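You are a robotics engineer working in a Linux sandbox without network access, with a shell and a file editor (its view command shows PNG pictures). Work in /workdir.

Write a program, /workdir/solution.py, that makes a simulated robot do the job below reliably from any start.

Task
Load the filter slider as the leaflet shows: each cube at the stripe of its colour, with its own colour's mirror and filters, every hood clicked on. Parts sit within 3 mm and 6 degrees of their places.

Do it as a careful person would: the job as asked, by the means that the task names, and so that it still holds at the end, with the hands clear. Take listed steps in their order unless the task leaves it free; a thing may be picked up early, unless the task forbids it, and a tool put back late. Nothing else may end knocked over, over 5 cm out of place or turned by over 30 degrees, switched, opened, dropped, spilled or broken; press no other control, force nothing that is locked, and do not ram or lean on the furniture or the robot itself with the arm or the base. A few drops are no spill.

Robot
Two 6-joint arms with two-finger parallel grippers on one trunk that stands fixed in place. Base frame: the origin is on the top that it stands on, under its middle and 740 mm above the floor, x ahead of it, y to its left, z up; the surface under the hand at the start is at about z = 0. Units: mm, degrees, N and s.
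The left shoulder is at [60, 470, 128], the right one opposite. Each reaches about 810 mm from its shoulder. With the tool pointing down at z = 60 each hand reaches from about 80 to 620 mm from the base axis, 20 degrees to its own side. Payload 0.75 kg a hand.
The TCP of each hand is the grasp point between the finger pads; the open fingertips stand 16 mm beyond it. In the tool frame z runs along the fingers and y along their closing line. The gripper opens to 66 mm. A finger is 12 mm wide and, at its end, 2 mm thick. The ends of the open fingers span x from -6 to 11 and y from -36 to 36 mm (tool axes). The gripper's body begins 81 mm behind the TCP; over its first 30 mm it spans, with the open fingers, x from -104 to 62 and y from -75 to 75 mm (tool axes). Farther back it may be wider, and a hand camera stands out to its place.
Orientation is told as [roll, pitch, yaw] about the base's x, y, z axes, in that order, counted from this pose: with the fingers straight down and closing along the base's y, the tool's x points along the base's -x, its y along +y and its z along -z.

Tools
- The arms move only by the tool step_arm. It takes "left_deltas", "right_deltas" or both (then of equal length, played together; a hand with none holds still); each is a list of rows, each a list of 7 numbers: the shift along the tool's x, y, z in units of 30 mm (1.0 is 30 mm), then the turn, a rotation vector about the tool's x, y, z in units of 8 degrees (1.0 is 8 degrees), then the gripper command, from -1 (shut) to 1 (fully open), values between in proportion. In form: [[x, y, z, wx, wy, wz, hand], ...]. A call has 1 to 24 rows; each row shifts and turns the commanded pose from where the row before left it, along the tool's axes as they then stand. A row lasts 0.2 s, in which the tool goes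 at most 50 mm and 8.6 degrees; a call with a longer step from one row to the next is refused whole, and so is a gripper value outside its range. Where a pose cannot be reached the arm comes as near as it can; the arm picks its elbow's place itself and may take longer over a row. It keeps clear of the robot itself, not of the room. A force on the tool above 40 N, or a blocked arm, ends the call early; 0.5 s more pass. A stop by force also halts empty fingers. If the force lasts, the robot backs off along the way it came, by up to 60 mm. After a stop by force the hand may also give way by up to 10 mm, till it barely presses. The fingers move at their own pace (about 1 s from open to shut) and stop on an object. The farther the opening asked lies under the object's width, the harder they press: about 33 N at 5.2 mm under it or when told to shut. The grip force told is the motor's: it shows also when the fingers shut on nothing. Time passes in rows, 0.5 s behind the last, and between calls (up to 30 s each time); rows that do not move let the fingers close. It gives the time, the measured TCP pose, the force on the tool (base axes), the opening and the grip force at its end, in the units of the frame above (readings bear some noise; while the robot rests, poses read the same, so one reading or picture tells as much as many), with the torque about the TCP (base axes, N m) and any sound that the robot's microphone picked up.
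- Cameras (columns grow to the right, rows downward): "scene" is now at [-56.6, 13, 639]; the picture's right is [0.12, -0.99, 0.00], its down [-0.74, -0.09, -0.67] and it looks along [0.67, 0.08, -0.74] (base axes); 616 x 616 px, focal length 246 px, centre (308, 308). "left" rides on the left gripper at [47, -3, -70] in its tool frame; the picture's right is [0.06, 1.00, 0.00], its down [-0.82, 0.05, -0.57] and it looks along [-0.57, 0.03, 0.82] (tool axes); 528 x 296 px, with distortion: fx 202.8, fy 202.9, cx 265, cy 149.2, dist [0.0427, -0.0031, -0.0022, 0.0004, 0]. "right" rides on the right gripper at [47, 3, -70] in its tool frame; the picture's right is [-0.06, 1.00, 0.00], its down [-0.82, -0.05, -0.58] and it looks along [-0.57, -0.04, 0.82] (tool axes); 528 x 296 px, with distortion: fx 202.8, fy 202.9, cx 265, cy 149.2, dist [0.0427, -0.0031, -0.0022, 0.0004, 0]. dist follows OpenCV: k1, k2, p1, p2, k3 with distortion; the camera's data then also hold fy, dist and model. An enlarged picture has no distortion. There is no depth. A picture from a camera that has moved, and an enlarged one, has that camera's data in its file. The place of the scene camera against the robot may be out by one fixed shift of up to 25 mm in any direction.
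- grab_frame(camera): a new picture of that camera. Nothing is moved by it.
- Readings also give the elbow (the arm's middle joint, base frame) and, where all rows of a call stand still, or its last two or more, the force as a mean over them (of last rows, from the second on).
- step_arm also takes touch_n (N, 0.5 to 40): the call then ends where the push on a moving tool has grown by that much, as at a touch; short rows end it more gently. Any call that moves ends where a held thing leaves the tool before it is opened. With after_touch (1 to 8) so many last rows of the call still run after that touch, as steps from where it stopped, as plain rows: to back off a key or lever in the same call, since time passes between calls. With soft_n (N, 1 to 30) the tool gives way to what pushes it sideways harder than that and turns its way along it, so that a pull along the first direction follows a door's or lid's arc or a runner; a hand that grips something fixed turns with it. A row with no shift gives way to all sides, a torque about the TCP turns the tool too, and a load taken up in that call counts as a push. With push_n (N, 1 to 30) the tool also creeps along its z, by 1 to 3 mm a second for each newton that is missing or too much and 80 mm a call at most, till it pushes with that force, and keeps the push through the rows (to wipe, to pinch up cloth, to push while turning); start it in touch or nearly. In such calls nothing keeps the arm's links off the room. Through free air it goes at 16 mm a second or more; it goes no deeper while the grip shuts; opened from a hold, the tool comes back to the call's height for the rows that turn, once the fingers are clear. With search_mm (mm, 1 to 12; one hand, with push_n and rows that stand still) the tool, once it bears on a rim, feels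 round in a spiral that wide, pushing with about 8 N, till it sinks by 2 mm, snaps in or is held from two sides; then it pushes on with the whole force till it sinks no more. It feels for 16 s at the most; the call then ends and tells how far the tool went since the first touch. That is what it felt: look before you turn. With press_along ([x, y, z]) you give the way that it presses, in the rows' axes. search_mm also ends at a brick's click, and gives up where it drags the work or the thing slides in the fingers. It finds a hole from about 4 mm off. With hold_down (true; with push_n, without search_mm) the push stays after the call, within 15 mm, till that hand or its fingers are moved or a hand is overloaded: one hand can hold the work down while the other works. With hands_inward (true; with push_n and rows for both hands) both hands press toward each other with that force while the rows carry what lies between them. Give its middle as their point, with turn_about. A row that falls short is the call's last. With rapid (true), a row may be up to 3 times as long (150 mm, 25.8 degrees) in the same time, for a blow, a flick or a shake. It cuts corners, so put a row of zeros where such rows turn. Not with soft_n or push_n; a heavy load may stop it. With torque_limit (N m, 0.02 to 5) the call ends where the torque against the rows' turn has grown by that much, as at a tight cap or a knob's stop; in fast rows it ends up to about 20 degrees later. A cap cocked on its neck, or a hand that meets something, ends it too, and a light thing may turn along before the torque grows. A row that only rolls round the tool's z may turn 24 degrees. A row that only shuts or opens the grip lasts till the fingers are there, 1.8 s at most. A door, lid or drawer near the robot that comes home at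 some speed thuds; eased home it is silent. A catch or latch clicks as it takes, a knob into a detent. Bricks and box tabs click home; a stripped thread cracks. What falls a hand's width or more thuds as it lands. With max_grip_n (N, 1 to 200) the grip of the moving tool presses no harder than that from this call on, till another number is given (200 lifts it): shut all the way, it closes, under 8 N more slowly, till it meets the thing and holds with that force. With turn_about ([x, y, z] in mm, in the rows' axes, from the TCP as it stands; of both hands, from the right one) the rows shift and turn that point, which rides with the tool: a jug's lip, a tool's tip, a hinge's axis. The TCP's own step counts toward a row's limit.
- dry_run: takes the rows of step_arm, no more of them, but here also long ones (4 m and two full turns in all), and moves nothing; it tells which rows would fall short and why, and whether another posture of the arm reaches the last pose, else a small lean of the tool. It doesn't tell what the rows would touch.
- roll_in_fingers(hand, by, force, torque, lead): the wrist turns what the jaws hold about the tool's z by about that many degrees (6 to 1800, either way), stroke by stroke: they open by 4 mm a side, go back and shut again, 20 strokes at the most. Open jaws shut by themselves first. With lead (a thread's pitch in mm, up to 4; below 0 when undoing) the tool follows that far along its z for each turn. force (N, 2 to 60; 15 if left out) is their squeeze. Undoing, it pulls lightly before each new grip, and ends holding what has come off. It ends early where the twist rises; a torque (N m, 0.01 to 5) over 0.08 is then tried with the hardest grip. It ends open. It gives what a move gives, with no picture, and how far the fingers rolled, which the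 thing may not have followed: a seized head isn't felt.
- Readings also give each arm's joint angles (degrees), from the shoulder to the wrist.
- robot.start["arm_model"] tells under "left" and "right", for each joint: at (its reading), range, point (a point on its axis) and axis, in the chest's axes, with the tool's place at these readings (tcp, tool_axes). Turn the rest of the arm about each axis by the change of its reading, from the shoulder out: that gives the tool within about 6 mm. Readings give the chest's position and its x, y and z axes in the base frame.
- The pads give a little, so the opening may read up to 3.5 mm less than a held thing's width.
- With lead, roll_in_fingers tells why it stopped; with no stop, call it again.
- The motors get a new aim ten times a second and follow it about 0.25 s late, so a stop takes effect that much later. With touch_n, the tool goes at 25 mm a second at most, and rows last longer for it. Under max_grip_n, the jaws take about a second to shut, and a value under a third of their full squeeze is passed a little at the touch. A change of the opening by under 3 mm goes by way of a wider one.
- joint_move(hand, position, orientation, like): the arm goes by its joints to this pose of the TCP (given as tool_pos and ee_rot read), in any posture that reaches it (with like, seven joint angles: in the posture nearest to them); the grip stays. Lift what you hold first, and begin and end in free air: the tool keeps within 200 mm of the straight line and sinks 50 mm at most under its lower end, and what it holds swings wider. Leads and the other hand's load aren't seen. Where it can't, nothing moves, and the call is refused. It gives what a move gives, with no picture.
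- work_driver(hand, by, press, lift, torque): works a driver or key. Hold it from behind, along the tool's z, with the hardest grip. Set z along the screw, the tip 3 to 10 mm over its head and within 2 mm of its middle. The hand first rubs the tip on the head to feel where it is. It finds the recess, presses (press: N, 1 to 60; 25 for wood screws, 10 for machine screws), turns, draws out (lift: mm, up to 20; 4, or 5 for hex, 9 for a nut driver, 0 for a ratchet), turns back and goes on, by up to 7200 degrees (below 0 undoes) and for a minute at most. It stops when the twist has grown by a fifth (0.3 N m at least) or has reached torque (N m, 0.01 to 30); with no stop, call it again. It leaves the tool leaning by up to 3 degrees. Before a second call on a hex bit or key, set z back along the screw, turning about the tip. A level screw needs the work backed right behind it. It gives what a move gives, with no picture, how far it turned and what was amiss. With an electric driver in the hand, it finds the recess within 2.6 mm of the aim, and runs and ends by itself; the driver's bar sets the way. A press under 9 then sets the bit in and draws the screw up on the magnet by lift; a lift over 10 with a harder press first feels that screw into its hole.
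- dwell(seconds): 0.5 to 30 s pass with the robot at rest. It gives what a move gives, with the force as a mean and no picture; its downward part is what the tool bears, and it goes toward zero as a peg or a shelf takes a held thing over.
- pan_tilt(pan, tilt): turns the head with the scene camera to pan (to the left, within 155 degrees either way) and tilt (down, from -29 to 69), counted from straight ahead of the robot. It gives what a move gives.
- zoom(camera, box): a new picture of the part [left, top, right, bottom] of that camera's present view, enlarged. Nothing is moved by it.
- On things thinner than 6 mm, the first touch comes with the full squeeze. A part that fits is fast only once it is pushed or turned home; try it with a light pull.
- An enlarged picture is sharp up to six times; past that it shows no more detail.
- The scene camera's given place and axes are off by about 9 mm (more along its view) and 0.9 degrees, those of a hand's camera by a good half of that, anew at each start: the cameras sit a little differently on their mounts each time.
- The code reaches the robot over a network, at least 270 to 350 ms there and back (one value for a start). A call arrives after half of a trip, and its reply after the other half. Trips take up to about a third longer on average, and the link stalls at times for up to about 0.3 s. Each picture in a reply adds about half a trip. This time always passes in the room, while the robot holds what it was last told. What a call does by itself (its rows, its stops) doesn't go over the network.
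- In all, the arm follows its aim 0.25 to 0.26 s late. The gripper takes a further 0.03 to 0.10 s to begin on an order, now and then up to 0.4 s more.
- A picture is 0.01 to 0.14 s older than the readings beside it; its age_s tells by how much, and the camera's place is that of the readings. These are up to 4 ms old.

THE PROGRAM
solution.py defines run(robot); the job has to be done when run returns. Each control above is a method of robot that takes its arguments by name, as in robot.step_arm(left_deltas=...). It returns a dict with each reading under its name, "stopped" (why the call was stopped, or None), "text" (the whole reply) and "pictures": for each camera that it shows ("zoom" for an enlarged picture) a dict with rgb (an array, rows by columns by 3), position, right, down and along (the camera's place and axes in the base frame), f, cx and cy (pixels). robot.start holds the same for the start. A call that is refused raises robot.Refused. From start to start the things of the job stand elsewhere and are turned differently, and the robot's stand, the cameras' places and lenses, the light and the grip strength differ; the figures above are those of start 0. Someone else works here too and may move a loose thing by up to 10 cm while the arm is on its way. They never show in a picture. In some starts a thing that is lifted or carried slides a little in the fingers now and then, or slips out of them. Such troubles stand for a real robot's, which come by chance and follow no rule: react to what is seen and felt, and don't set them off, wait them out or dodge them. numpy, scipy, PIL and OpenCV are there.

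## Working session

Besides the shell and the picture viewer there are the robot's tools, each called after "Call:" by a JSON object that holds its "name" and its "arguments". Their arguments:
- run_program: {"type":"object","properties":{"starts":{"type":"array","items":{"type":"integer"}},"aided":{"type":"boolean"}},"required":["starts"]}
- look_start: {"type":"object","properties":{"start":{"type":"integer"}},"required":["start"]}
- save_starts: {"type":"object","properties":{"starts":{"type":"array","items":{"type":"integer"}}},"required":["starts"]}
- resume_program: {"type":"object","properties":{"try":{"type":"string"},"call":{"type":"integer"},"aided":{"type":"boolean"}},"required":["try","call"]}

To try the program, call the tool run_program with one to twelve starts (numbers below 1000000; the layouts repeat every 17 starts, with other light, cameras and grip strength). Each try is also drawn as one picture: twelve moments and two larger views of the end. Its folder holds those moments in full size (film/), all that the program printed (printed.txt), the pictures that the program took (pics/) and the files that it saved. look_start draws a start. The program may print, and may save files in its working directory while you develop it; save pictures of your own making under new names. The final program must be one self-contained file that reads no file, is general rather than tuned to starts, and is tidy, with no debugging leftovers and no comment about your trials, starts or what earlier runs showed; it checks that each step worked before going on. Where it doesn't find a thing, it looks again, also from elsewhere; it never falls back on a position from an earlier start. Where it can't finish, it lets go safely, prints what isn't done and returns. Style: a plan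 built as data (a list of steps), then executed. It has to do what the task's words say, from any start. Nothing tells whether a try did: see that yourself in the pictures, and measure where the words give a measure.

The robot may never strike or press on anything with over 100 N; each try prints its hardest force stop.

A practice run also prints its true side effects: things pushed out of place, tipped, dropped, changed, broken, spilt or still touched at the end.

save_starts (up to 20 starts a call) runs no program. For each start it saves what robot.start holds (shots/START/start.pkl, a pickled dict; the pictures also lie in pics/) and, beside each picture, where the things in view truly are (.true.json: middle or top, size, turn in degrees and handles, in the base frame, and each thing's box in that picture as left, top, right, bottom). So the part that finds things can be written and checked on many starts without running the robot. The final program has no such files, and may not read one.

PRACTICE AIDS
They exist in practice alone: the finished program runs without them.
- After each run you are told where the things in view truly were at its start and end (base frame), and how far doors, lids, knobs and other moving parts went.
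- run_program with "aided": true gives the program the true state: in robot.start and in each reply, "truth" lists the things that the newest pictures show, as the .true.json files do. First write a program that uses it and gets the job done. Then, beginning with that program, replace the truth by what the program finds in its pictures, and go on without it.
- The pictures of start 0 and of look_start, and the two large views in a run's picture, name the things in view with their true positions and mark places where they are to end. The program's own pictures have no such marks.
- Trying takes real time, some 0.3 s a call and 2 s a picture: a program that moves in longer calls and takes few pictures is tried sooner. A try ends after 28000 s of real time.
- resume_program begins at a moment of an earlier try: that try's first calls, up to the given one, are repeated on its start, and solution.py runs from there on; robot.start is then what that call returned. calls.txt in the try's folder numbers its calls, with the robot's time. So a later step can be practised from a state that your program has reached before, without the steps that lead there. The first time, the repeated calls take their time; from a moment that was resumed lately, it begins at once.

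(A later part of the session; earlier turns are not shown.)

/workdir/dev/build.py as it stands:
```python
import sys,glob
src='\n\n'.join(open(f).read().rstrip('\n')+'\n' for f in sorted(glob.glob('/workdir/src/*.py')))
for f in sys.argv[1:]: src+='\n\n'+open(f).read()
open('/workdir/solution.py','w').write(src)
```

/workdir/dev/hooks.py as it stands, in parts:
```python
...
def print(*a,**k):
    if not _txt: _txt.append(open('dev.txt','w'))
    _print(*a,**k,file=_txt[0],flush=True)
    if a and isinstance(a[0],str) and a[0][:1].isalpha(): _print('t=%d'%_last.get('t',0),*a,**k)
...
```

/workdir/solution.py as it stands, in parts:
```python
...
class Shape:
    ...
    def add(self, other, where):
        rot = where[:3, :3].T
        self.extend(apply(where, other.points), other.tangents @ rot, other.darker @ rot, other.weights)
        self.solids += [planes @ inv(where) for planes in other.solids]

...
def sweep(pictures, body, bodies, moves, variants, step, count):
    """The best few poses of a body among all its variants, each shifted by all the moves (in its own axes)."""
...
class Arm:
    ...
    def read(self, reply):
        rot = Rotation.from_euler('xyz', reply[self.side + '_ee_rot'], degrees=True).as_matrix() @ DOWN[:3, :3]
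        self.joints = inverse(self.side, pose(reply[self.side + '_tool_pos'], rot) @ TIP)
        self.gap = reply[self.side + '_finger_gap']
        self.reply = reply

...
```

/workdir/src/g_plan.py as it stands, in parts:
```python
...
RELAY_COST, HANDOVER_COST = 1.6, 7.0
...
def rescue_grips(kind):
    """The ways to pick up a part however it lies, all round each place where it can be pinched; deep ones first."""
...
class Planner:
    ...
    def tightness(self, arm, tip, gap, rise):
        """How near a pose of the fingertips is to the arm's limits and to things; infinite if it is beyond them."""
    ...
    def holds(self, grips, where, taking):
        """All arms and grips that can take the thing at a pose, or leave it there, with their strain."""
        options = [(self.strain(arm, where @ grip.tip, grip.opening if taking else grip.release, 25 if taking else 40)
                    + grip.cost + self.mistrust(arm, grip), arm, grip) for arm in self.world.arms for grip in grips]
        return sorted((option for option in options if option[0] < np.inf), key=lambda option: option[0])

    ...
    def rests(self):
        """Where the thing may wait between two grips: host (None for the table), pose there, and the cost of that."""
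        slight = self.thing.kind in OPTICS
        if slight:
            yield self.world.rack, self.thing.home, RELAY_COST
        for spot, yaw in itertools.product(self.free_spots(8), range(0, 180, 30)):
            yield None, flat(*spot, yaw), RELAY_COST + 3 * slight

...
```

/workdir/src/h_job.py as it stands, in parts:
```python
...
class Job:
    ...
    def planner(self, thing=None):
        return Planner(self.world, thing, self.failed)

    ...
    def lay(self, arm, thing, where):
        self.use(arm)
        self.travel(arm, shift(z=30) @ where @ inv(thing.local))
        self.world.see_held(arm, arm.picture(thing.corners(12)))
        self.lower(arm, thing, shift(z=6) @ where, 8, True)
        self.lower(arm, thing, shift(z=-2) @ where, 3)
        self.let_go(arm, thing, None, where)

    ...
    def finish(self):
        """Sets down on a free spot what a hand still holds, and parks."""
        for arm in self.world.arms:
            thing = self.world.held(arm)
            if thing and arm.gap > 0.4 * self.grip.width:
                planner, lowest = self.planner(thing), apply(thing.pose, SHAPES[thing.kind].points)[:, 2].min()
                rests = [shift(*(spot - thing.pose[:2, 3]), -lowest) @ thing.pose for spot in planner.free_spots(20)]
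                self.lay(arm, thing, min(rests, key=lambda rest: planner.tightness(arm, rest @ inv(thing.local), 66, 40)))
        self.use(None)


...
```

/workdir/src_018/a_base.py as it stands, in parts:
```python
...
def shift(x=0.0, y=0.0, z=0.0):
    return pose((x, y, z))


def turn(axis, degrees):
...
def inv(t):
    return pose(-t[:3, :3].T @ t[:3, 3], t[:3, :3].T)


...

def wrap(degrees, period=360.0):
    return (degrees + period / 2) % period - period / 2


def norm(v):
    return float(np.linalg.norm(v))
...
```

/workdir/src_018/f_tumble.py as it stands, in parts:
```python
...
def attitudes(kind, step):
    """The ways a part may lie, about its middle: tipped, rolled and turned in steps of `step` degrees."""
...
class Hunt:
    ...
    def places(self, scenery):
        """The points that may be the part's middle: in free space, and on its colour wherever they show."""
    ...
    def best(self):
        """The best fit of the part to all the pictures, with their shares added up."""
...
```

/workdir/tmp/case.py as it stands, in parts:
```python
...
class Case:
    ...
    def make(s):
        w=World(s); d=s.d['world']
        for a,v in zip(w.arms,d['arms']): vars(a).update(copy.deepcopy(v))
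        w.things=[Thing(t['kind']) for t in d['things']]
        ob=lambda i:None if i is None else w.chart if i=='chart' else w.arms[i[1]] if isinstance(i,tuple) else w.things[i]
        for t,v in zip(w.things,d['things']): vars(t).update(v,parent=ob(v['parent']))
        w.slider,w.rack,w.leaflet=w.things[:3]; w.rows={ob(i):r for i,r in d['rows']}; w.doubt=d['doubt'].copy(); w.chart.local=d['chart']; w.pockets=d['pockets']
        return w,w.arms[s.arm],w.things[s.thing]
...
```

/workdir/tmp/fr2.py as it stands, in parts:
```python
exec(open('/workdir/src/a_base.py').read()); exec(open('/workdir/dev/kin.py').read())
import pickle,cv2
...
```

```bash
cd /workdir && cat src/f_tumble.py src/g_plan.py
```

```text
# ---------------------------------------------------------------- finding what has fallen

HUNT_RADIUS = 45
FOUND, SURELY_FOUND = 0.5, 0.62


def attitudes(kind, step):
    """The ways a part may lie, about its middle: tipped, rolled and turned in steps of `step` degrees."""
    for tipped in range(0, 181, step):
        upright = tipped % 180 == 0
        count = 1 if upright else int(np.ceil(90 / step * np.sin(tipped * DEG))) * SYMMETRIES[kind] // 90
        for rolled in np.arange(count) / count * SYMMETRIES[kind]:
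            for yaw in np.arange(0, SYMMETRIES[kind] if upright else 360, step if step < 90 else 7.5):
                yield turn('z', yaw) @ turn('y', tipped) @ turn('z', rolled) @ shift(z=-MIDDLES[kind])


def new_spots(world, picture, thing, frame=np.eye(4)):
    """Where a picture, whose eye is given in `frame`, shows a thing's colour on nothing that is known to have it."""
    known = [(SHAPES[other.kind], other.pose) for other in world.things
             if not other.lost and (other is world.leaflet or (other.kind in MIDDLES and other.colour == thing.colour))]
    if thing.colour:
        known.append((SHAPES['stripe'], world.slider.pose @ world.pockets[thing.colour] @ STRIPE))
    covers = [ROBOT] + [Body(shape, inv(frame) @ where, matched=False, margin=5.0) for shape, where in known]
    if not thing.colour:
        covers += [Body(hand_hull(arm.opening), inv(frame) @ arm.pose, matched=False, margin=5.0) for arm in world.arms]
    return [apply(frame, (*spot, 0))[:2] for spot in spots(picture, covers, thing, 15)]


class Hunt:
    """Pictures of one place from several sides, in which a part is sought however it may lie."""

    def __init__(self, world, arm, thing, spot):
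        self.world, self.arm, self.thing = world, arm, thing
        self.middle = np.array([*spot, 25.0])
        self.near = [other for other in world.loose() if other is not world.leaflet
                     and norm(other.pose[:2, 3] - spot) < 70 + SIZES[other.kind][0] / 2]
        self.views = []

    def look(self):
        """Takes a picture in which only such edges count as lie by the part's colour and belong to nothing known."""
        world, arm = self.world, self.arm
        picture = arm.picture(self.middle + np.r_[np.eye(3), -np.eye(3)] * (HUNT_RADIUS + 20, HUNT_RADIUS + 20, 55))
        scenery, clear = [fingers_of(arm)], []
        for other in self.near:
            body = Body(world.whole(other), other.pose, world.unsure(arm, other) + SIGHTING_NOISE)
            search_near(picture, body, scenery)
            shows = body.share > CLEAR_VIEW and body.seen > 3 * FEW
            scenery.append(Body(body.shape, body.pose if shows else other.pose, matched=False, margin=-1.0))
            clear += [(other, inv(arm.pose) @ body.pose)] if shows else []
        per_mm = picture.f / norm(self.middle - picture.eye[:3, 3])
        wide, narrow = (cv2.getStructuringElement(cv2.MORPH_ELLIPSE, (2 * int(mm * per_mm) + 1,) * 2) for mm in (13, 2))
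        mask = coloured(picture, picture.blurred(0.7), self.thing.colour).astype(np.float32)
        mask = cv2.dilate(cv2.morphologyEx(mask, cv2.MORPH_CLOSE, wide), narrow)
        picture.heeded = mask.copy()
        for body in scenery:
            _, _, uv, normal, _ = edge_samples(picture, body, scenery)
            for point, along in zip(uv, normal[:, ::-1] * (1, -1) * per_mm):
                cv2.line(picture.heeded, *np.rint([point - along, point + along]).astype(int), 0, int(1.4 * per_mm + 1))
        for other, in_hand in clear:
            world.learn(arm, other, arm.pose @ in_hand)
        self.views.append((picture, mask, arm.joints))

    def places(self, scenery):
        """The points that may be the part's middle: in free space, and on its colour wherever they show."""
        places = np.concatenate([disc(HUNT_RADIUS, 3) + (*self.middle[:2], z) for z in range(2, 80, 3)])
        shown = np.zeros(len(places), int)
        for picture, mask, _ in self.views:
            column, row = np.clip(picture.pixels(places), 0, picture.size - 1).astype(int).T
            open_to_view = picture.inside(picture.pixels(places)) & ~hidden(places, picture.eye[:3, 3], scenery)
            keep = (mask[row, column] > 0) | ~open_to_view
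            places, shown = places[keep], (shown + open_to_view)[keep]
        return places[shown >= min(2, len(self.views))]

    def best(self):
        """The best fit of the part to all the pictures, with their shares added up."""
        arm, shape = self.arm, self.world.whole(self.thing)
        for picture, _, joints in self.views:
            picture.eye = forward(arm.side, joints + arm.offsets) @ arm.mount
        pictures = [picture for picture, _, _ in self.views]
        scenery = [Body(self.world.whole(other), other.pose, matched=False, margin=-1.0) for other in self.near]
        places, best = self.places(scenery), Body(shape, np.eye(4))
        if len(places) > 1200:
            places = places[np.random.default_rng(0).choice(len(places), 1200, replace=False)]
        for step in (90, 18) if len(places) else ():
            start = Body(shape, pose(places.mean(0)))
            for move in sweep(pictures, start, [start], places - places.mean(0), attitudes(self.thing.kind, step), 3, 14):
                body = Body(shape, start.pose @ move, spread(5, 5, 5, 8, 8, 8))
                fit(pictures, [body] + scenery, (5, 4, 3, 2.5, 2))
                body.seen = body.found = 0.0
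                for picture in pictures:
                    single = Body(shape, body.pose, spread(1, 1, 1, 1, 1, 1))
                    fit([picture], [single] + scenery, (2, 1.2, 0.7, 0.5))
                    body.seen, body.found = body.seen + single.seen, body.found + single.found
                best = max(best, body, key=lambda other: other.merit)
            if best.share > 0.8:
                break
        return best
# ---------------------------------------------------------------- choosing grips and ways

Grip = namedtuple('Grip', 'tip width opening release cost proper')
Leg = namedtuple('Leg', 'arm grip host seat cost')
LENS = (43, 0, -84)
PLANNED_STRETCH = 584.0
RELAY_COST, HANDOVER_COST = 1.6, 7.0


@functools.cache
def proper_grips(kind):
    """The ways to hold a part for seating it: the fingertips' pose in its frame, its width there, and the openings.

    A grip that puts the camera straight above the part costs extra, as the part's sides do not show then.
    """
    if kind in OPTICS:
        thickness = OPTICS[kind][1]
        pinches = [(yaw, 32.7, thickness, 22, 11, 0.0) for yaw in (0, 180)]
        pinches += [(yaw, 33, 16, 30, 22, 0.7) for yaw in (90, 270)]
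    else:
        pinches = [(yaw, 13 if kind == 'cube' else 6.5, 56, 66, 66, 0.0) for yaw in (0, 90, 180, 270)]
    grips = []
    for (yaw, height, *sizes, cost), tilt in itertools.product(pinches, steps_within(32, 8)):
        tip = flat(0, 0, yaw, height + 5 * np.sin(abs(tilt) * DEG)) @ turn('y', tilt) @ DOWN
        overhead = max(0.0, 1 - norm(apply(tip, LENS)[:2]) / 30)
        grips.append(Grip(tip, *sizes, cost + 1.5 * overhead, True))
    return grips


@functools.cache
def rescue_grips(kind):
    """The ways to pick up a part however it lies, all round each place where it can be pinched; deep ones first."""
    if kind in OPTICS:
        width, thickness = OPTICS[kind]
        pinches = [(flat(0, 0, 90, z), width, 180, abs(z - 13) / 20) for z in (7, 13, 21)]
        pinches += [(shift(side * (width / 2 - 4), 0, 5) @ turn('y', 135 * side), thickness, 60, 0.2) for side in (1, -1)]
        pinches += [(flat(0, 0, 90, 38), 16, 90, 0.5), (shift(z=38), thickness, 90, 0.2),
                    (shift(z=OPTIC_TOP / 2) @ turn('x', 90), OPTIC_TOP, 180, 0.5)]
    else:
        pinches = [(flat(0, 0, yaw, 13), 56, 180, 0.0) for yaw in (0, 90)]
    depths = {5: 0.0, 2: 0.5, 1: 0.9, 0: 1.5} if kind in OPTICS else {0: 0.0, -7: 1.0}
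    return sorted((Grip(frame @ turn('y', tilt) @ DOWN @ turn('z', roll) @ shift(z=depth), size, size + 10, size + 10,
                        cost + depths[depth], False)
                   for (frame, size, span, cost), roll, depth in itertools.product(pinches, (0, 180), depths)
                   for tilt in steps_within(span, 15)[span == 180:]), key=lambda grip: grip.cost)


def partners(grip, others):
    """Those of the other grips for which a second hand finds room beside this one, at an angle that the arms can make."""
    hand = hand_hull(grip.width, grip.opening)
    for other in others:
        where = inv(grip.tip) @ other.tip
        if 55 < lean_of(where) < 135 and hand.gap_to(hand_hull(other.width, other.opening), where) > 4:
            yield other


class Planner:
    """Chooses how to move one thing (or an empty hand) among all the others as they stand now."""

    def __init__(self, world, thing=None, failed=()):
        self.world, self.thing, self.failed = world, thing, failed
        self.room = Shape()
        self.room.add(ROBOT.shape, np.eye(4))
        for other in world.loose():
            if other is not thing:
                self.room.add(world.whole(other, thing), other.pose)
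        if world.waiting:
            self.room.add(hand_hull(round(world.waiting.gap)), world.waiting.pose)

    def gap(self, shape, where):
        """The least distance between a shape at a pose and the things in the room, the table included."""
        return min(apply(where, shape.points)[:, 2].min(), self.room.gap_to(shape, where))

    def tightness(self, arm, tip, gap, rise):
        """How near a pose of the fingertips is to the arm's limits and to things; infinite if it is beyond them."""
        stretch = norm(wrist_from(arm.side, shift(z=rise) @ tip))
        if stretch > PLANNED_STRETCH:
            return np.inf
        q = inverse(arm.side, tip)
        travel = np.minimum(q - JOINT_RANGE[0], JOINT_RANGE[1] - q).min()
        if travel < 8:
            return np.inf
        fingers, palm = self.gap(finger_hull(gap), tip), self.gap(hand_hull(), tip)
        if fingers < 1.5 or palm < 3:
            return np.inf
        tight = np.clip([1 - fingers / 8, 1 - palm / 35, 1 - travel / 25, (stretch - 555) / 40], 0, None)
        return tight ** 2 @ (1.0, 2.0, 1.0, 0.5) + (q[5] / 600) ** 2

    def strain(self, arm, tip, gap, rise):
        """How awkward it is to bring the fingertips down to a pose; infinite if it cannot be done."""
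        lean = 180 - lean_of(tip)
        return np.inf if lean > 55 else (lean / 20) ** 2 + self.tightness(arm, tip, gap, rise)

    def mistrust(self, arm, grip):
        """The extra cost of a grip like those of the legs that have failed."""
        return sum(leg.arm is arm and norm(log(inv(leg.grip.tip) @ grip.tip)[3:]) < 12 * DEG
                   for leg in self.failed) ** 2 / 2

    def holds(self, grips, where, taking):
        """All arms and grips that can take the thing at a pose, or leave it there, with their strain."""
        options = [(self.strain(arm, where @ grip.tip, grip.opening if taking else grip.release, 25 if taking else 40)
                    + grip.cost + self.mistrust(arm, grip), arm, grip) for arm in self.world.arms for grip in grips]
        return sorted((option for option in options if option[0] < np.inf), key=lambda option: option[0])

    def cheapest(self, holds, where, taking):
        """The least total strain of these holds when they are also used at another pose."""
        best = (np.inf, None, None)
        for cost, arm, grip in holds:
            if cost + ((180 - lean_of(where @ grip.tip)) / 20) ** 2 < best[0]:
                cost += self.strain(arm, where @ grip.tip, grip.opening if taking else grip.release, 40)
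                best = min(best, (cost, arm, grip), key=lambda option: option[0])
        return best

    def free_spots(self, count):
        """Clear places on the table; those that both arms reach come first."""
        grid = np.array([(x, y, 10.0) for x in range(110, 420, 20) for y in range(-400, 420, 20)])
        space = self.room.distances(grid)
        far = np.max([np.linalg.norm(grid[:, :2] - shoulder[:2], axis=1) for shoulder in SHOULDERS.values()], axis=0)
        found = []
        for k in np.argsort(np.maximum(far, 540) - 1.5 * np.minimum(space, 75)):
            if space[k] > 52 and len(found) < count and all(norm(grid[k, :2] - spot) > 45 for spot in found):
                found.append(grid[k, :2])
        return found

    def rests(self):
        """Where the thing may wait between two grips: host (None for the table), pose there, and the cost of that."""
        slight = self.thing.kind in OPTICS
        if slight:
            yield self.world.rack, self.thing.home, RELAY_COST
        for spot, yaw in itertools.product(self.free_spots(8), range(0, 180, 30)):
            yield None, flat(*spot, yaw), RELAY_COST + 3 * slight

    def seating(self, start, host, seat, doubt=0.0):
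        """The first leg of the best way to a seat with one of these holds: straight there, or to a rest."""
        cost, arm, grip = self.cheapest(start, host.pose @ seat, False)
        best = Leg(arm, grip, host, seat, cost + doubt)
        finish = self.holds(proper_grips(self.thing.kind), host.pose @ seat, False)
        for rest_host, rest, extra in self.rests() if start and finish else ():
            if start[0][0] + extra + finish[0][0] >= best.cost:
                break
            where = rest if rest_host is None else rest_host.pose @ rest
            cost, arm, grip = self.cheapest(start, where, False)
            if cost + extra + finish[0][0] < best.cost:
                cost += extra + self.cheapest(finish, where, True)[0]
                best = min(best, Leg(arm, grip, rest_host, rest, cost), key=lambda leg: leg.cost)
        return best

    def pick(self, host, seat):
        """The first leg for a thing that is not held; where no proper grip will do, it only picks the thing up."""
        kind = self.thing.kind
        best = self.seating(self.holds(proper_grips(kind), self.thing.pose, True), host, seat)
        for cost, arm, grip in self.holds(rescue_grips(kind), self.thing.pose, True) if best.cost > HANDOVER_COST else ():
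            if cost + HANDOVER_COST < best.cost:
                cost += HANDOVER_COST * (1 if any(partners(grip, proper_grips(kind))) else 1.6)
                best = min(best, Leg(arm, grip, arm, None, cost), key=lambda leg: leg.cost)
        return best

    def carry(self, arm, grip, host, seat):
        """The next leg for a held thing: toward its seat or else, with that hand as the host, to the other hand."""
        held = grip._replace(tip=inv(self.thing.local) @ shift(z=-1.5))
        best = self.seating([(0.0, arm, held)] if grip.proper else [], host, seat, self.mistrust(arm, held))
        return best if best.cost < np.inf else self.handover(arm, held, host.pose @ seat)

    def handover(self, giver, held, goal):
        """The best leg to a proper grip of the other hand or, failing that, to one that leaves room for a proper grip."""
        taker, kind = self.world.other(giver), self.thing.kind
        grips = list(partners(held, proper_grips(kind))) or list(itertools.islice(
            (grip for grip in partners(held, rescue_grips(kind)) if any(partners(grip, proper_grips(kind)))), 16))
        best, fingers = Leg(taker, None, giver, None, np.inf), Body(finger_shape(held.width), held.tip)
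        for grip in grips:
            cost = grip.cost + self.mistrust(taker, grip) + ((lean_of(inv(held.tip) @ grip.tip) - 85) / 35) ** 2
            cost += 4 * hidden(SHAPES[kind].points, apply(grip.tip @ shift(z=-30), LENS), [fingers]).mean()
            cost += min(self.strain(taker, goal @ grip.tip, grip.release, 40), 4.0) if grip.proper else 0
            for where in self.meetings(giver, held, grip) if cost < best.cost else ():
                total = cost + self.tightness(giver, where @ held.tip, held.opening, 0)
                for back in (0, 90):
                    if total < best.cost:
                        total += self.tightness(taker, where @ grip.tip @ shift(z=-back), grip.opening, 0)
                best = min(best, Leg(taker, grip, giver, where, total), key=lambda leg: leg.cost)
        return best

    @staticmethod
    def meetings(giver, held, grip):
        """Poses of a thing in the air at which two hands that hold it stand in a V, each on its own side."""
        given, taken = held.tip[:3, 2], grip.tip[:3, 2]
        up, across = -(given + taken), (taken - given) * np.sign(SHOULDERS[giver.side][1])
        up, across = up / norm(up), across / norm(across)
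        frame = pose((held.tip[:3, 3] + grip.tip[:3, 3]) / 2, np.column_stack([np.cross(across, up), across, up]))
        for x, z, yaw, pitch in itertools.product((250, 300), (200, 260), (0, -25, 25), (0, -25, 25)):
            yield flat(x, 0, yaw, z) @ turn('y', pitch) @ inv(frame)

    def outlooks(self, arm, tip):
        """Poses to look from: this one, and those beside it that can be reached. Each failure turns the list by one."""
        poses = [pose(tip[:3, :3] @ aside * (1, 1, 0)) @ tip for aside in ((0, 45, 0), (0, -45, 0), (40, 0, 0))]
        poses = [tip] + [other for other in poses if self.tightness(arm, other, arm.opening, 0) < np.inf]
        return [poses[(k + len(self.failed)) % len(poses)] for k in range(2)]

    def viewpoints(self, arms, above, yaws, aside):
        """For each yaw, the handiest of the empty hands and its pose for looking at what is below a point."""
        best = []
        for yaw in yaws:
            options = []
            for arm, tilt in itertools.product(arms, (0, -15, 15, -30, 30)):
                tip = flat(*above[:2], yaw, above[2]) @ turn('y', tilt) @ DOWN @ shift(aside)
                effort = np.abs(inverse(arm.side, tip) - arm.joints) @ (3, 1, 1, 1, 1, 1) / 120
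                options.append((np.inf if self.world.held(arm) else self.strain(arm, tip, 66, 0) + effort, arm, tip))
            best.append(min(options, key=lambda option: option[0]))
        return [(arm, tip) for cost, arm, tip in sorted(best, key=lambda option: option[0]) if cost < np.inf]

    def circuit(self, spot):
        """One empty hand, and its poses all round a place on the table in the order in which its wrist turns."""
        yaws = np.arange(0, 360, 72) + 25 * len(self.failed)
        views = max((self.viewpoints([arm], (*spot, 115), yaws, 70) for arm in self.world.arms), key=len)
        return sorted(views, key=lambda view: inverse(view[0].side, view[1])[5])

    def rested(self, where):
        """A measured pose of the thing, squared up if it is nearly square, and set on what lies under it."""
        middle = apply(where, (0, 0, MIDDLES[self.thing.kind]))
        axis = where[:3, np.abs(where[2, :3]).argmax()]
        if abs(axis[2]) > np.cos(4 * DEG):
            where = pose(middle) @ exp(np.r_[0, 0, 0, np.cross(axis, (0, 0, axis[2]))]) @ pose(-middle) @ where
        lifts = steps_within(8, 0.25)
        gaps = np.array([self.gap(SHAPES[self.thing.kind], shift(z=lift) @ where) for lift in lifts])
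        clear = gaps > min(gaps[-1] - 0.2, 0)
        return where if clear[0] or gaps[-1] < -2.5 else shift(z=lifts[clear.argmax()]) @ where

    def way(self, arm, goal, margin):
        """Stops on a way to a pose: up, over by the lowest way that keeps the margin, and down."""
        hand, held = Shape(), self.world.held(arm)
        hand.add(hand_hull(arm.opening), np.eye(4))
        if held:
            hand.add(SHAPES[held.kind], held.local)
        start, best = arm.pose, (-np.inf, None)
        for height, back in itertools.product(range(60, 260, 20), (0, 90, 180)):
            up, over = (leaned(arm.side, shift(z=max(0.0, height - tip[2, 3])) @ tip) for tip in (start, goal))
            stops = [up, over]
            if back:
                middle = between(arm.side, up, over, [0.5])[0]
                stops.insert(1, leaned(arm.side, shift(max(-back, 150 - middle[0, 3])) @ middle))
            gap = np.inf
            for a, b in zip(stops, stops[1:]):
                for tip in between(arm.side, a, b, np.linspace(0, 1, 13)):
                    if gap > best[0]:
                        gap = min(gap, self.gap(hand, tip))
            if gap > best[0] + 2:
                best = (gap, stops + [goal])
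            if gap >= margin:
                break
        return best[1]
```

```bash
cd /workdir && python dev/build.py && awk 'length>120{print FILENAME":"FNR": "length}' src/*.py; python -m pyflakes solution.py 2>&1 | head; python - <<'E'
import ast,re
src=open('/workdir/solution.py').read()
t=ast.parse(src)
names=set()
for n in ast.walk(t):
    if isinstance(n,(ast.FunctionDef,ast.ClassDef)): names.add(n.name)
for n in t.body:
    if isinstance(n,ast.Assign):
        for x in ast.walk(n.targets[0]):
            if isinstance(x,ast.Name): names.add(x.id)
for n in ast.walk(t):
    if isinstance(n,ast.Attribute) and isinstance(n.ctx,ast.Store): names.add(n.attr)
for n in sorted(names):
    c=len(re.findall(r'\b'+n+r'\b',src))
    if c<2: print('unused',n)
E
cat dev/hooks.py; cat tmp/brief.sh; ls runs | tail -30
```

```text
src/f_tumble.py:86: 122
src/g_plan.py:36: 122
src/g_plan.py:49: 122
src/g_plan.py:152: 122
src/g_plan.py:165: 122
src/h_job.py:344: 122
python3.13: No module named pyflakes
unused __str__
unused wrap
# ---- dev hooks
import sys as _sys; _sys.path.insert(0,'/workdir/dev')
import devlog as _dl, os as _os
np.set_printoptions(precision=2,suppress=True,linewidth=200)
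_last={}; _n=[0]
_print=print; _txt=[]
def print(*a,**k):
    if not _txt: _txt.append(open('dev.txt','w'))
    _print(*a,**k,file=_txt[0],flush=True)
    if a and isinstance(a[0],str) and a[0][:1].isalpha(): _print('t=%d'%_last.get('t',0),*a,**k)
_fit0=fit
def fit(pictures,bodies,*a,**k):
    _fit0(pictures,bodies,*a,**k); _last['fit']=(pictures[0],bodies)
def _draw(pic,bodies,scale=1.5,text=''):
    im=cv2.resize(pic.rgb,None,fx=scale,fy=scale,interpolation=cv2.INTER_CUBIC)
    for b in bodies:
        if not b.matched: continue
        i,l,uv,n,side=edge_samples(pic,b,bodies)
        if not len(i): continue
        off,tr=seek_edges(pic,uv,n,side,3)
        for p,o,t in zip(uv,off,tr):
            cv2.circle(im,tuple(np.rint(((p+.5)*scale-.5)*16).astype(int)),16,(255,255,0) if t>.25 and abs(o)<1.1 else (255,0,255),-1,cv2.LINE_AA,4)
    for c,w in (((0,0,0),3),((255,255,255),1)): cv2.putText(im,text,(4,16),0,.5,c,w,cv2.LINE_AA)
    return im
def _save(tag):
    if 'fit' not in _last: return
    _os.makedirs('ov',exist_ok=True); _n[0]+=1; pic,bodies=_last['fit']
    t='%d %s '%(_n[0],tag)+' '.join('%d/%d'%(b.found,b.seen) for b in bodies if b.matched)
    cv2.imwrite('ov/%03d.jpg'%_n[0],_draw(pic,bodies,text=t)[...,::-1],[cv2.IMWRITE_JPEG_QUALITY,88]); return t
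def _tw(T): e=log(T); return np.r_[e[:3],e[3:]/DEG]
def _wrap(cls,name):
    f0=getattr(cls,name)
    def f(self,*a,**k):
        try: return f0(self,*a,**k)
        finally: print('     ',_save(name+' '+' '.join(str(x) for x in a if isinstance(x,Thing))),_state())
    setattr(cls,name,f)
def _snap(w):
    ix=lambda o:None if o is None else ('arm',w.arms.index(o)) if isinstance(o,Arm) else 'chart' if o is w.chart else w.things.index(o)
    return dict(arms=[{k:copy.deepcopy(v) for k,v in vars(a).items() if k not in('robot','lens','reply')} for a in w.arms],
        things=[dict(vars(t),parent=ix(t.parent)) for t in w.things],rows=[(ix(o),r) for o,r in w.rows.items()],doubt=w.doubt.copy(),chart=w.chart.local,pockets=w.pockets)
def _case(cls,name):
    f0=getattr(cls,name)
    def f(self,arm,thing,*a):
        self.robot.note('case',dict(fn=name,n=_n[0]+1,world=_snap(self),arm=self.arms.index(arm),thing=self.things.index(thing),args=a))
        r=f0(self,arm,thing,*a)
        if name=='see_seated': print('     SEAT',None if r is None else _tw(r),thing.clicked,_last.get('beats'))
        return r
    setattr(cls,name,f)
_beats0=Body.beats
def _beats(self,o):
    _last['beats']='%d/%d vs %d/%d'%(self.found,self.seen,o.found,o.seen); return _beats0(self,o)
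Body.beats=_beats
_held0=World.see_held
def _held(self,arm,picture):
    t=self.held(arm); b=t.local; _last['beats']=None
    try: return _held0(self,arm,picture)
    finally:
        d=_tw(inv(b)@t.local)
        if _last['beats'] or np.abs(d).max()>1.5: print('       HELD change',d,_last['beats'])
World.see_held=_held
for _m in ('see','see_seated'): _case(World,_m); _wrap(World,_m)
_send0=Arm.send
def _send(self,aims):
    b=self.joints.copy()
    try: _send0(self,aims)
    finally:
        _last['t']=self.reply['time']; _last['arm']=self
        self.robot.note('send',dict(side=self.side,aims=np.array(aims),before=b,after=self.joints.copy(),offsets=self.offsets.copy()))
        for l in self.reply['text'].split('\n'):
            if 'sound' in l or 'click' in l or 'heard' in l: print('    SOUND',l)
Arm.send=_send

def _state():
    a=_last['arm']; return 't %.0f gap %.1f F %s'%(a.reply['time'],a.gap,a.reply[a.side+'_force'])
def _trace(cls,name,after=None):
    f0=getattr(cls,name)
    def f(self,*a,**k):
        print('  >',name,*[str(x) if isinstance(x,Thing) else x.side if isinstance(x,Arm) else '%s%s w %d'%('P' if x.proper else 'R',np.r_[x.tip[:3,3],x.tip[:3,2]].round(1),x.width) if isinstance(x,Grip) else ' '.join(x) if isinstance(x,Step) else '' for x in a],'t=%d'%_last.get('t',0))
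        r=f0(self,*a,**k)
        if after: after(self,*a)
        return r
    setattr(cls,name,f)
_trace(Job,'do'); _trace(Job,'take',lambda s,arm,t,g:print('     held',_save('held'),_tw(g.tip@t.local),'gap',arm.gap,'offsets',arm.offsets))
_trace(Job,'hand_over',lambda s,g,arm,t,gr,w:print('     held',_save('held'),_tw(gr.tip@t.local),'gap',arm.gap,'offsets',arm.offsets)); _trace(Job,'hunt',lambda s,t:print('     FOUND',t,t.pose[:3,3],'up',t.pose[2,:3])); _trace(Job,'press_again'); _trace(Job,'insert'); _trace(Job,'lay'); _trace(Job,'inspect')
_trace(Job,'regroup',lambda s,st:print('     map',[(str(t),'lost' if t.lost else t.pose[:3,3].round().tolist()) for t in s.world.things if t.parent is None]))
_lower0=Job.lower
def _lower(self,arm,thing,where,*a):
    _lower0(self,arm,thing,where,*a); print('       lower miss',_tw(inv(where)@thing.pose),_state())
Job.lower=_lower
_settle0=Arm.settle
def _settle(self,goal,tol,tool=np.eye(4),tries=6):
    t0=self.reply['time']; ok=_settle0(self,goal,tol,tool,tries); print('       settle',ok,'%.0fs'%(self.reply['time']-t0),_tw(inv(goal)@self.pose@tool)); return ok
Arm.settle=_settle
_look0=Hunt.look
def _look(self):
    w=self.world; w.robot.note('look',dict(world=_snap(w),arm=w.arms.index(self.arm),thing=w.things.index(self.thing),spot=self.middle[:2],k=len(self.views))); _look0(self)
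Hunt.look=_look
_best0=Hunt.best
def _best(self):
    import time; t0=time.process_time(); b=_best0(self); tr=self.arm.robot.grab_frame(camera=self.arm.side).get('truth',[]); mid=apply(b.pose,(0,0,SIZES[self.thing.kind][2]/2))
    tr=[(u['centre'],u['tilt']) for u in tr if self.thing.kind in u['name'] and norm(u['centre'][:2]-self.middle[:2])<60]
    self.world.robot.note('best',dict(truth=tr,pose=b.pose))
    ims=[_draw(p,[b],1,'%s %d/%d'%(self.thing,b.found,b.seen)) for p,_,_ in self.views]; _n[0]+=1; _os.makedirs('ov',exist_ok=True); _dl.sheet(ims,3,'ov/%03d.jpg'%_n[0])
    print('     HUNT',_n[0],self.middle[:2],len(self.views),'views %d/%d=%.2f'%(b.found,b.seen,b.share),mid,'tilt %.0f'%lean_of(b.pose),'truth',tr,'%.0fs'%(time.process_time()-t0)); return b
Hunt.best=_best
_do1=Job.do
def _do(self,step):
    ok=_do1(self,step)
    if not ok:
        print('FAILED',step); self.finish()
        for t in [t for t in self.world.things if t.lost]:
            t.lost=False; t.parent=self.world.leaflet; t.local=shift(100); t.home=t.home if t.kind in OPTICS else None
    return ok or (step.kind!='cube' and not any(self.world.held(a) for a in self.world.arms))
Job.do=_do
_run0=run
_Robot=_dl.Recorder
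def run(robot): _run0(_Robot(robot))
grep -hE "HUNT|FOUND|> (take|hand_over|lay|hunt|press)|held [0-9]|^[a-zA-Z]" runs/$1/dev.txt | sed -E 's/ +/ /g; s/offsets.*//' | cut -c1-${2:-190}
013_start113
013_start114
013_start115
013_start116
014_start102
014_start105
014_start108
014_start112
015_start200
015_start201
015_start202
015_start203
015_start205
015_start206
016_start204
016_start207
016_start208
016_start209
016_start210
016_start211
016_start212
016_start213
017_start220
017_start221
017_start222
017_start223
017_start224
017_start228
018_start230
018_start231
```

```bash
cd /workdir && python - <<'E'
import re
def sub(f,a,b):
    s=open(f).read(); assert s.count(a)==1,(f,a,s.count(a)); open(f,'w').write(s.replace(a,b))
sub('src/a_base.py','''def wrap(degrees, period=360.0):
    return (degrees + period / 2) % period - period / 2


''','')
sub('src/f_tumble.py','''            for move in sweep(pictures, start, [start], places - places.mean(0), attitudes(self.thing.kind, step), 3, 14):
''','''            moves = places - places.mean(0)
            for move in sweep(pictures, start, [start], moves, attitudes(self.thing.kind, step), 3, 14):
''')
sub('src/g_plan.py','''        pinches += [(shift(side * (width / 2 - 4), 0, 5) @ turn('y', 135 * side), thickness, 60, 0.2) for side in (1, -1)]
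''','''        pinches += [(shift(side * (width / 2 - 4), 0, 5) @ turn('y', 135 * side), thickness, 60, 0.2)
                    for side in (1, -1)]
''')
sub('src/g_plan.py','''"""Those of the other grips for which a second hand finds room beside this one, at an angle that the arms can make."""''',
 '''"""Those of the other grips for which a second hand has room beside this one, at an angle that the arms make."""''')
sub('src/g_plan.py','''        for cost, arm, grip in self.holds(rescue_grips(kind), self.thing.pose, True) if best.cost > HANDOVER_COST else ():
''','''        rescues = self.holds(rescue_grips(kind), self.thing.pose, True) if best.cost > HANDOVER_COST else []
        for cost, arm, grip in rescues:
''')
sub('src/g_plan.py','''"""The best leg to a proper grip of the other hand or, failing that, to one that leaves room for a proper grip."""''',
 '''"""The best leg to a proper grip of the other hand or, failing that, to one that leaves room for such a grip."""''')
sub('src/h_job.py','''                self.lay(arm, thing, min(rests, key=lambda rest: planner.tightness(arm, rest @ inv(thing.local), 66, 40)))
''','''                strains = [planner.tightness(arm, rest @ inv(thing.local), 66, 40) for rest in rests]
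                self.lay(arm, thing, rests[np.argmin(strains)])
''')
E
awk 'length>120{print FILENAME":"FNR": "length}' src/*.py; python dev/build.py && python -c "
import ast;ast.parse(open('solution.py').read())
import solution; print('ok', len(solution.PLAN))"; wc solution.py; cp -r src src_019
```

```text
ok 15
 1914 11443 93741 solution.py
```

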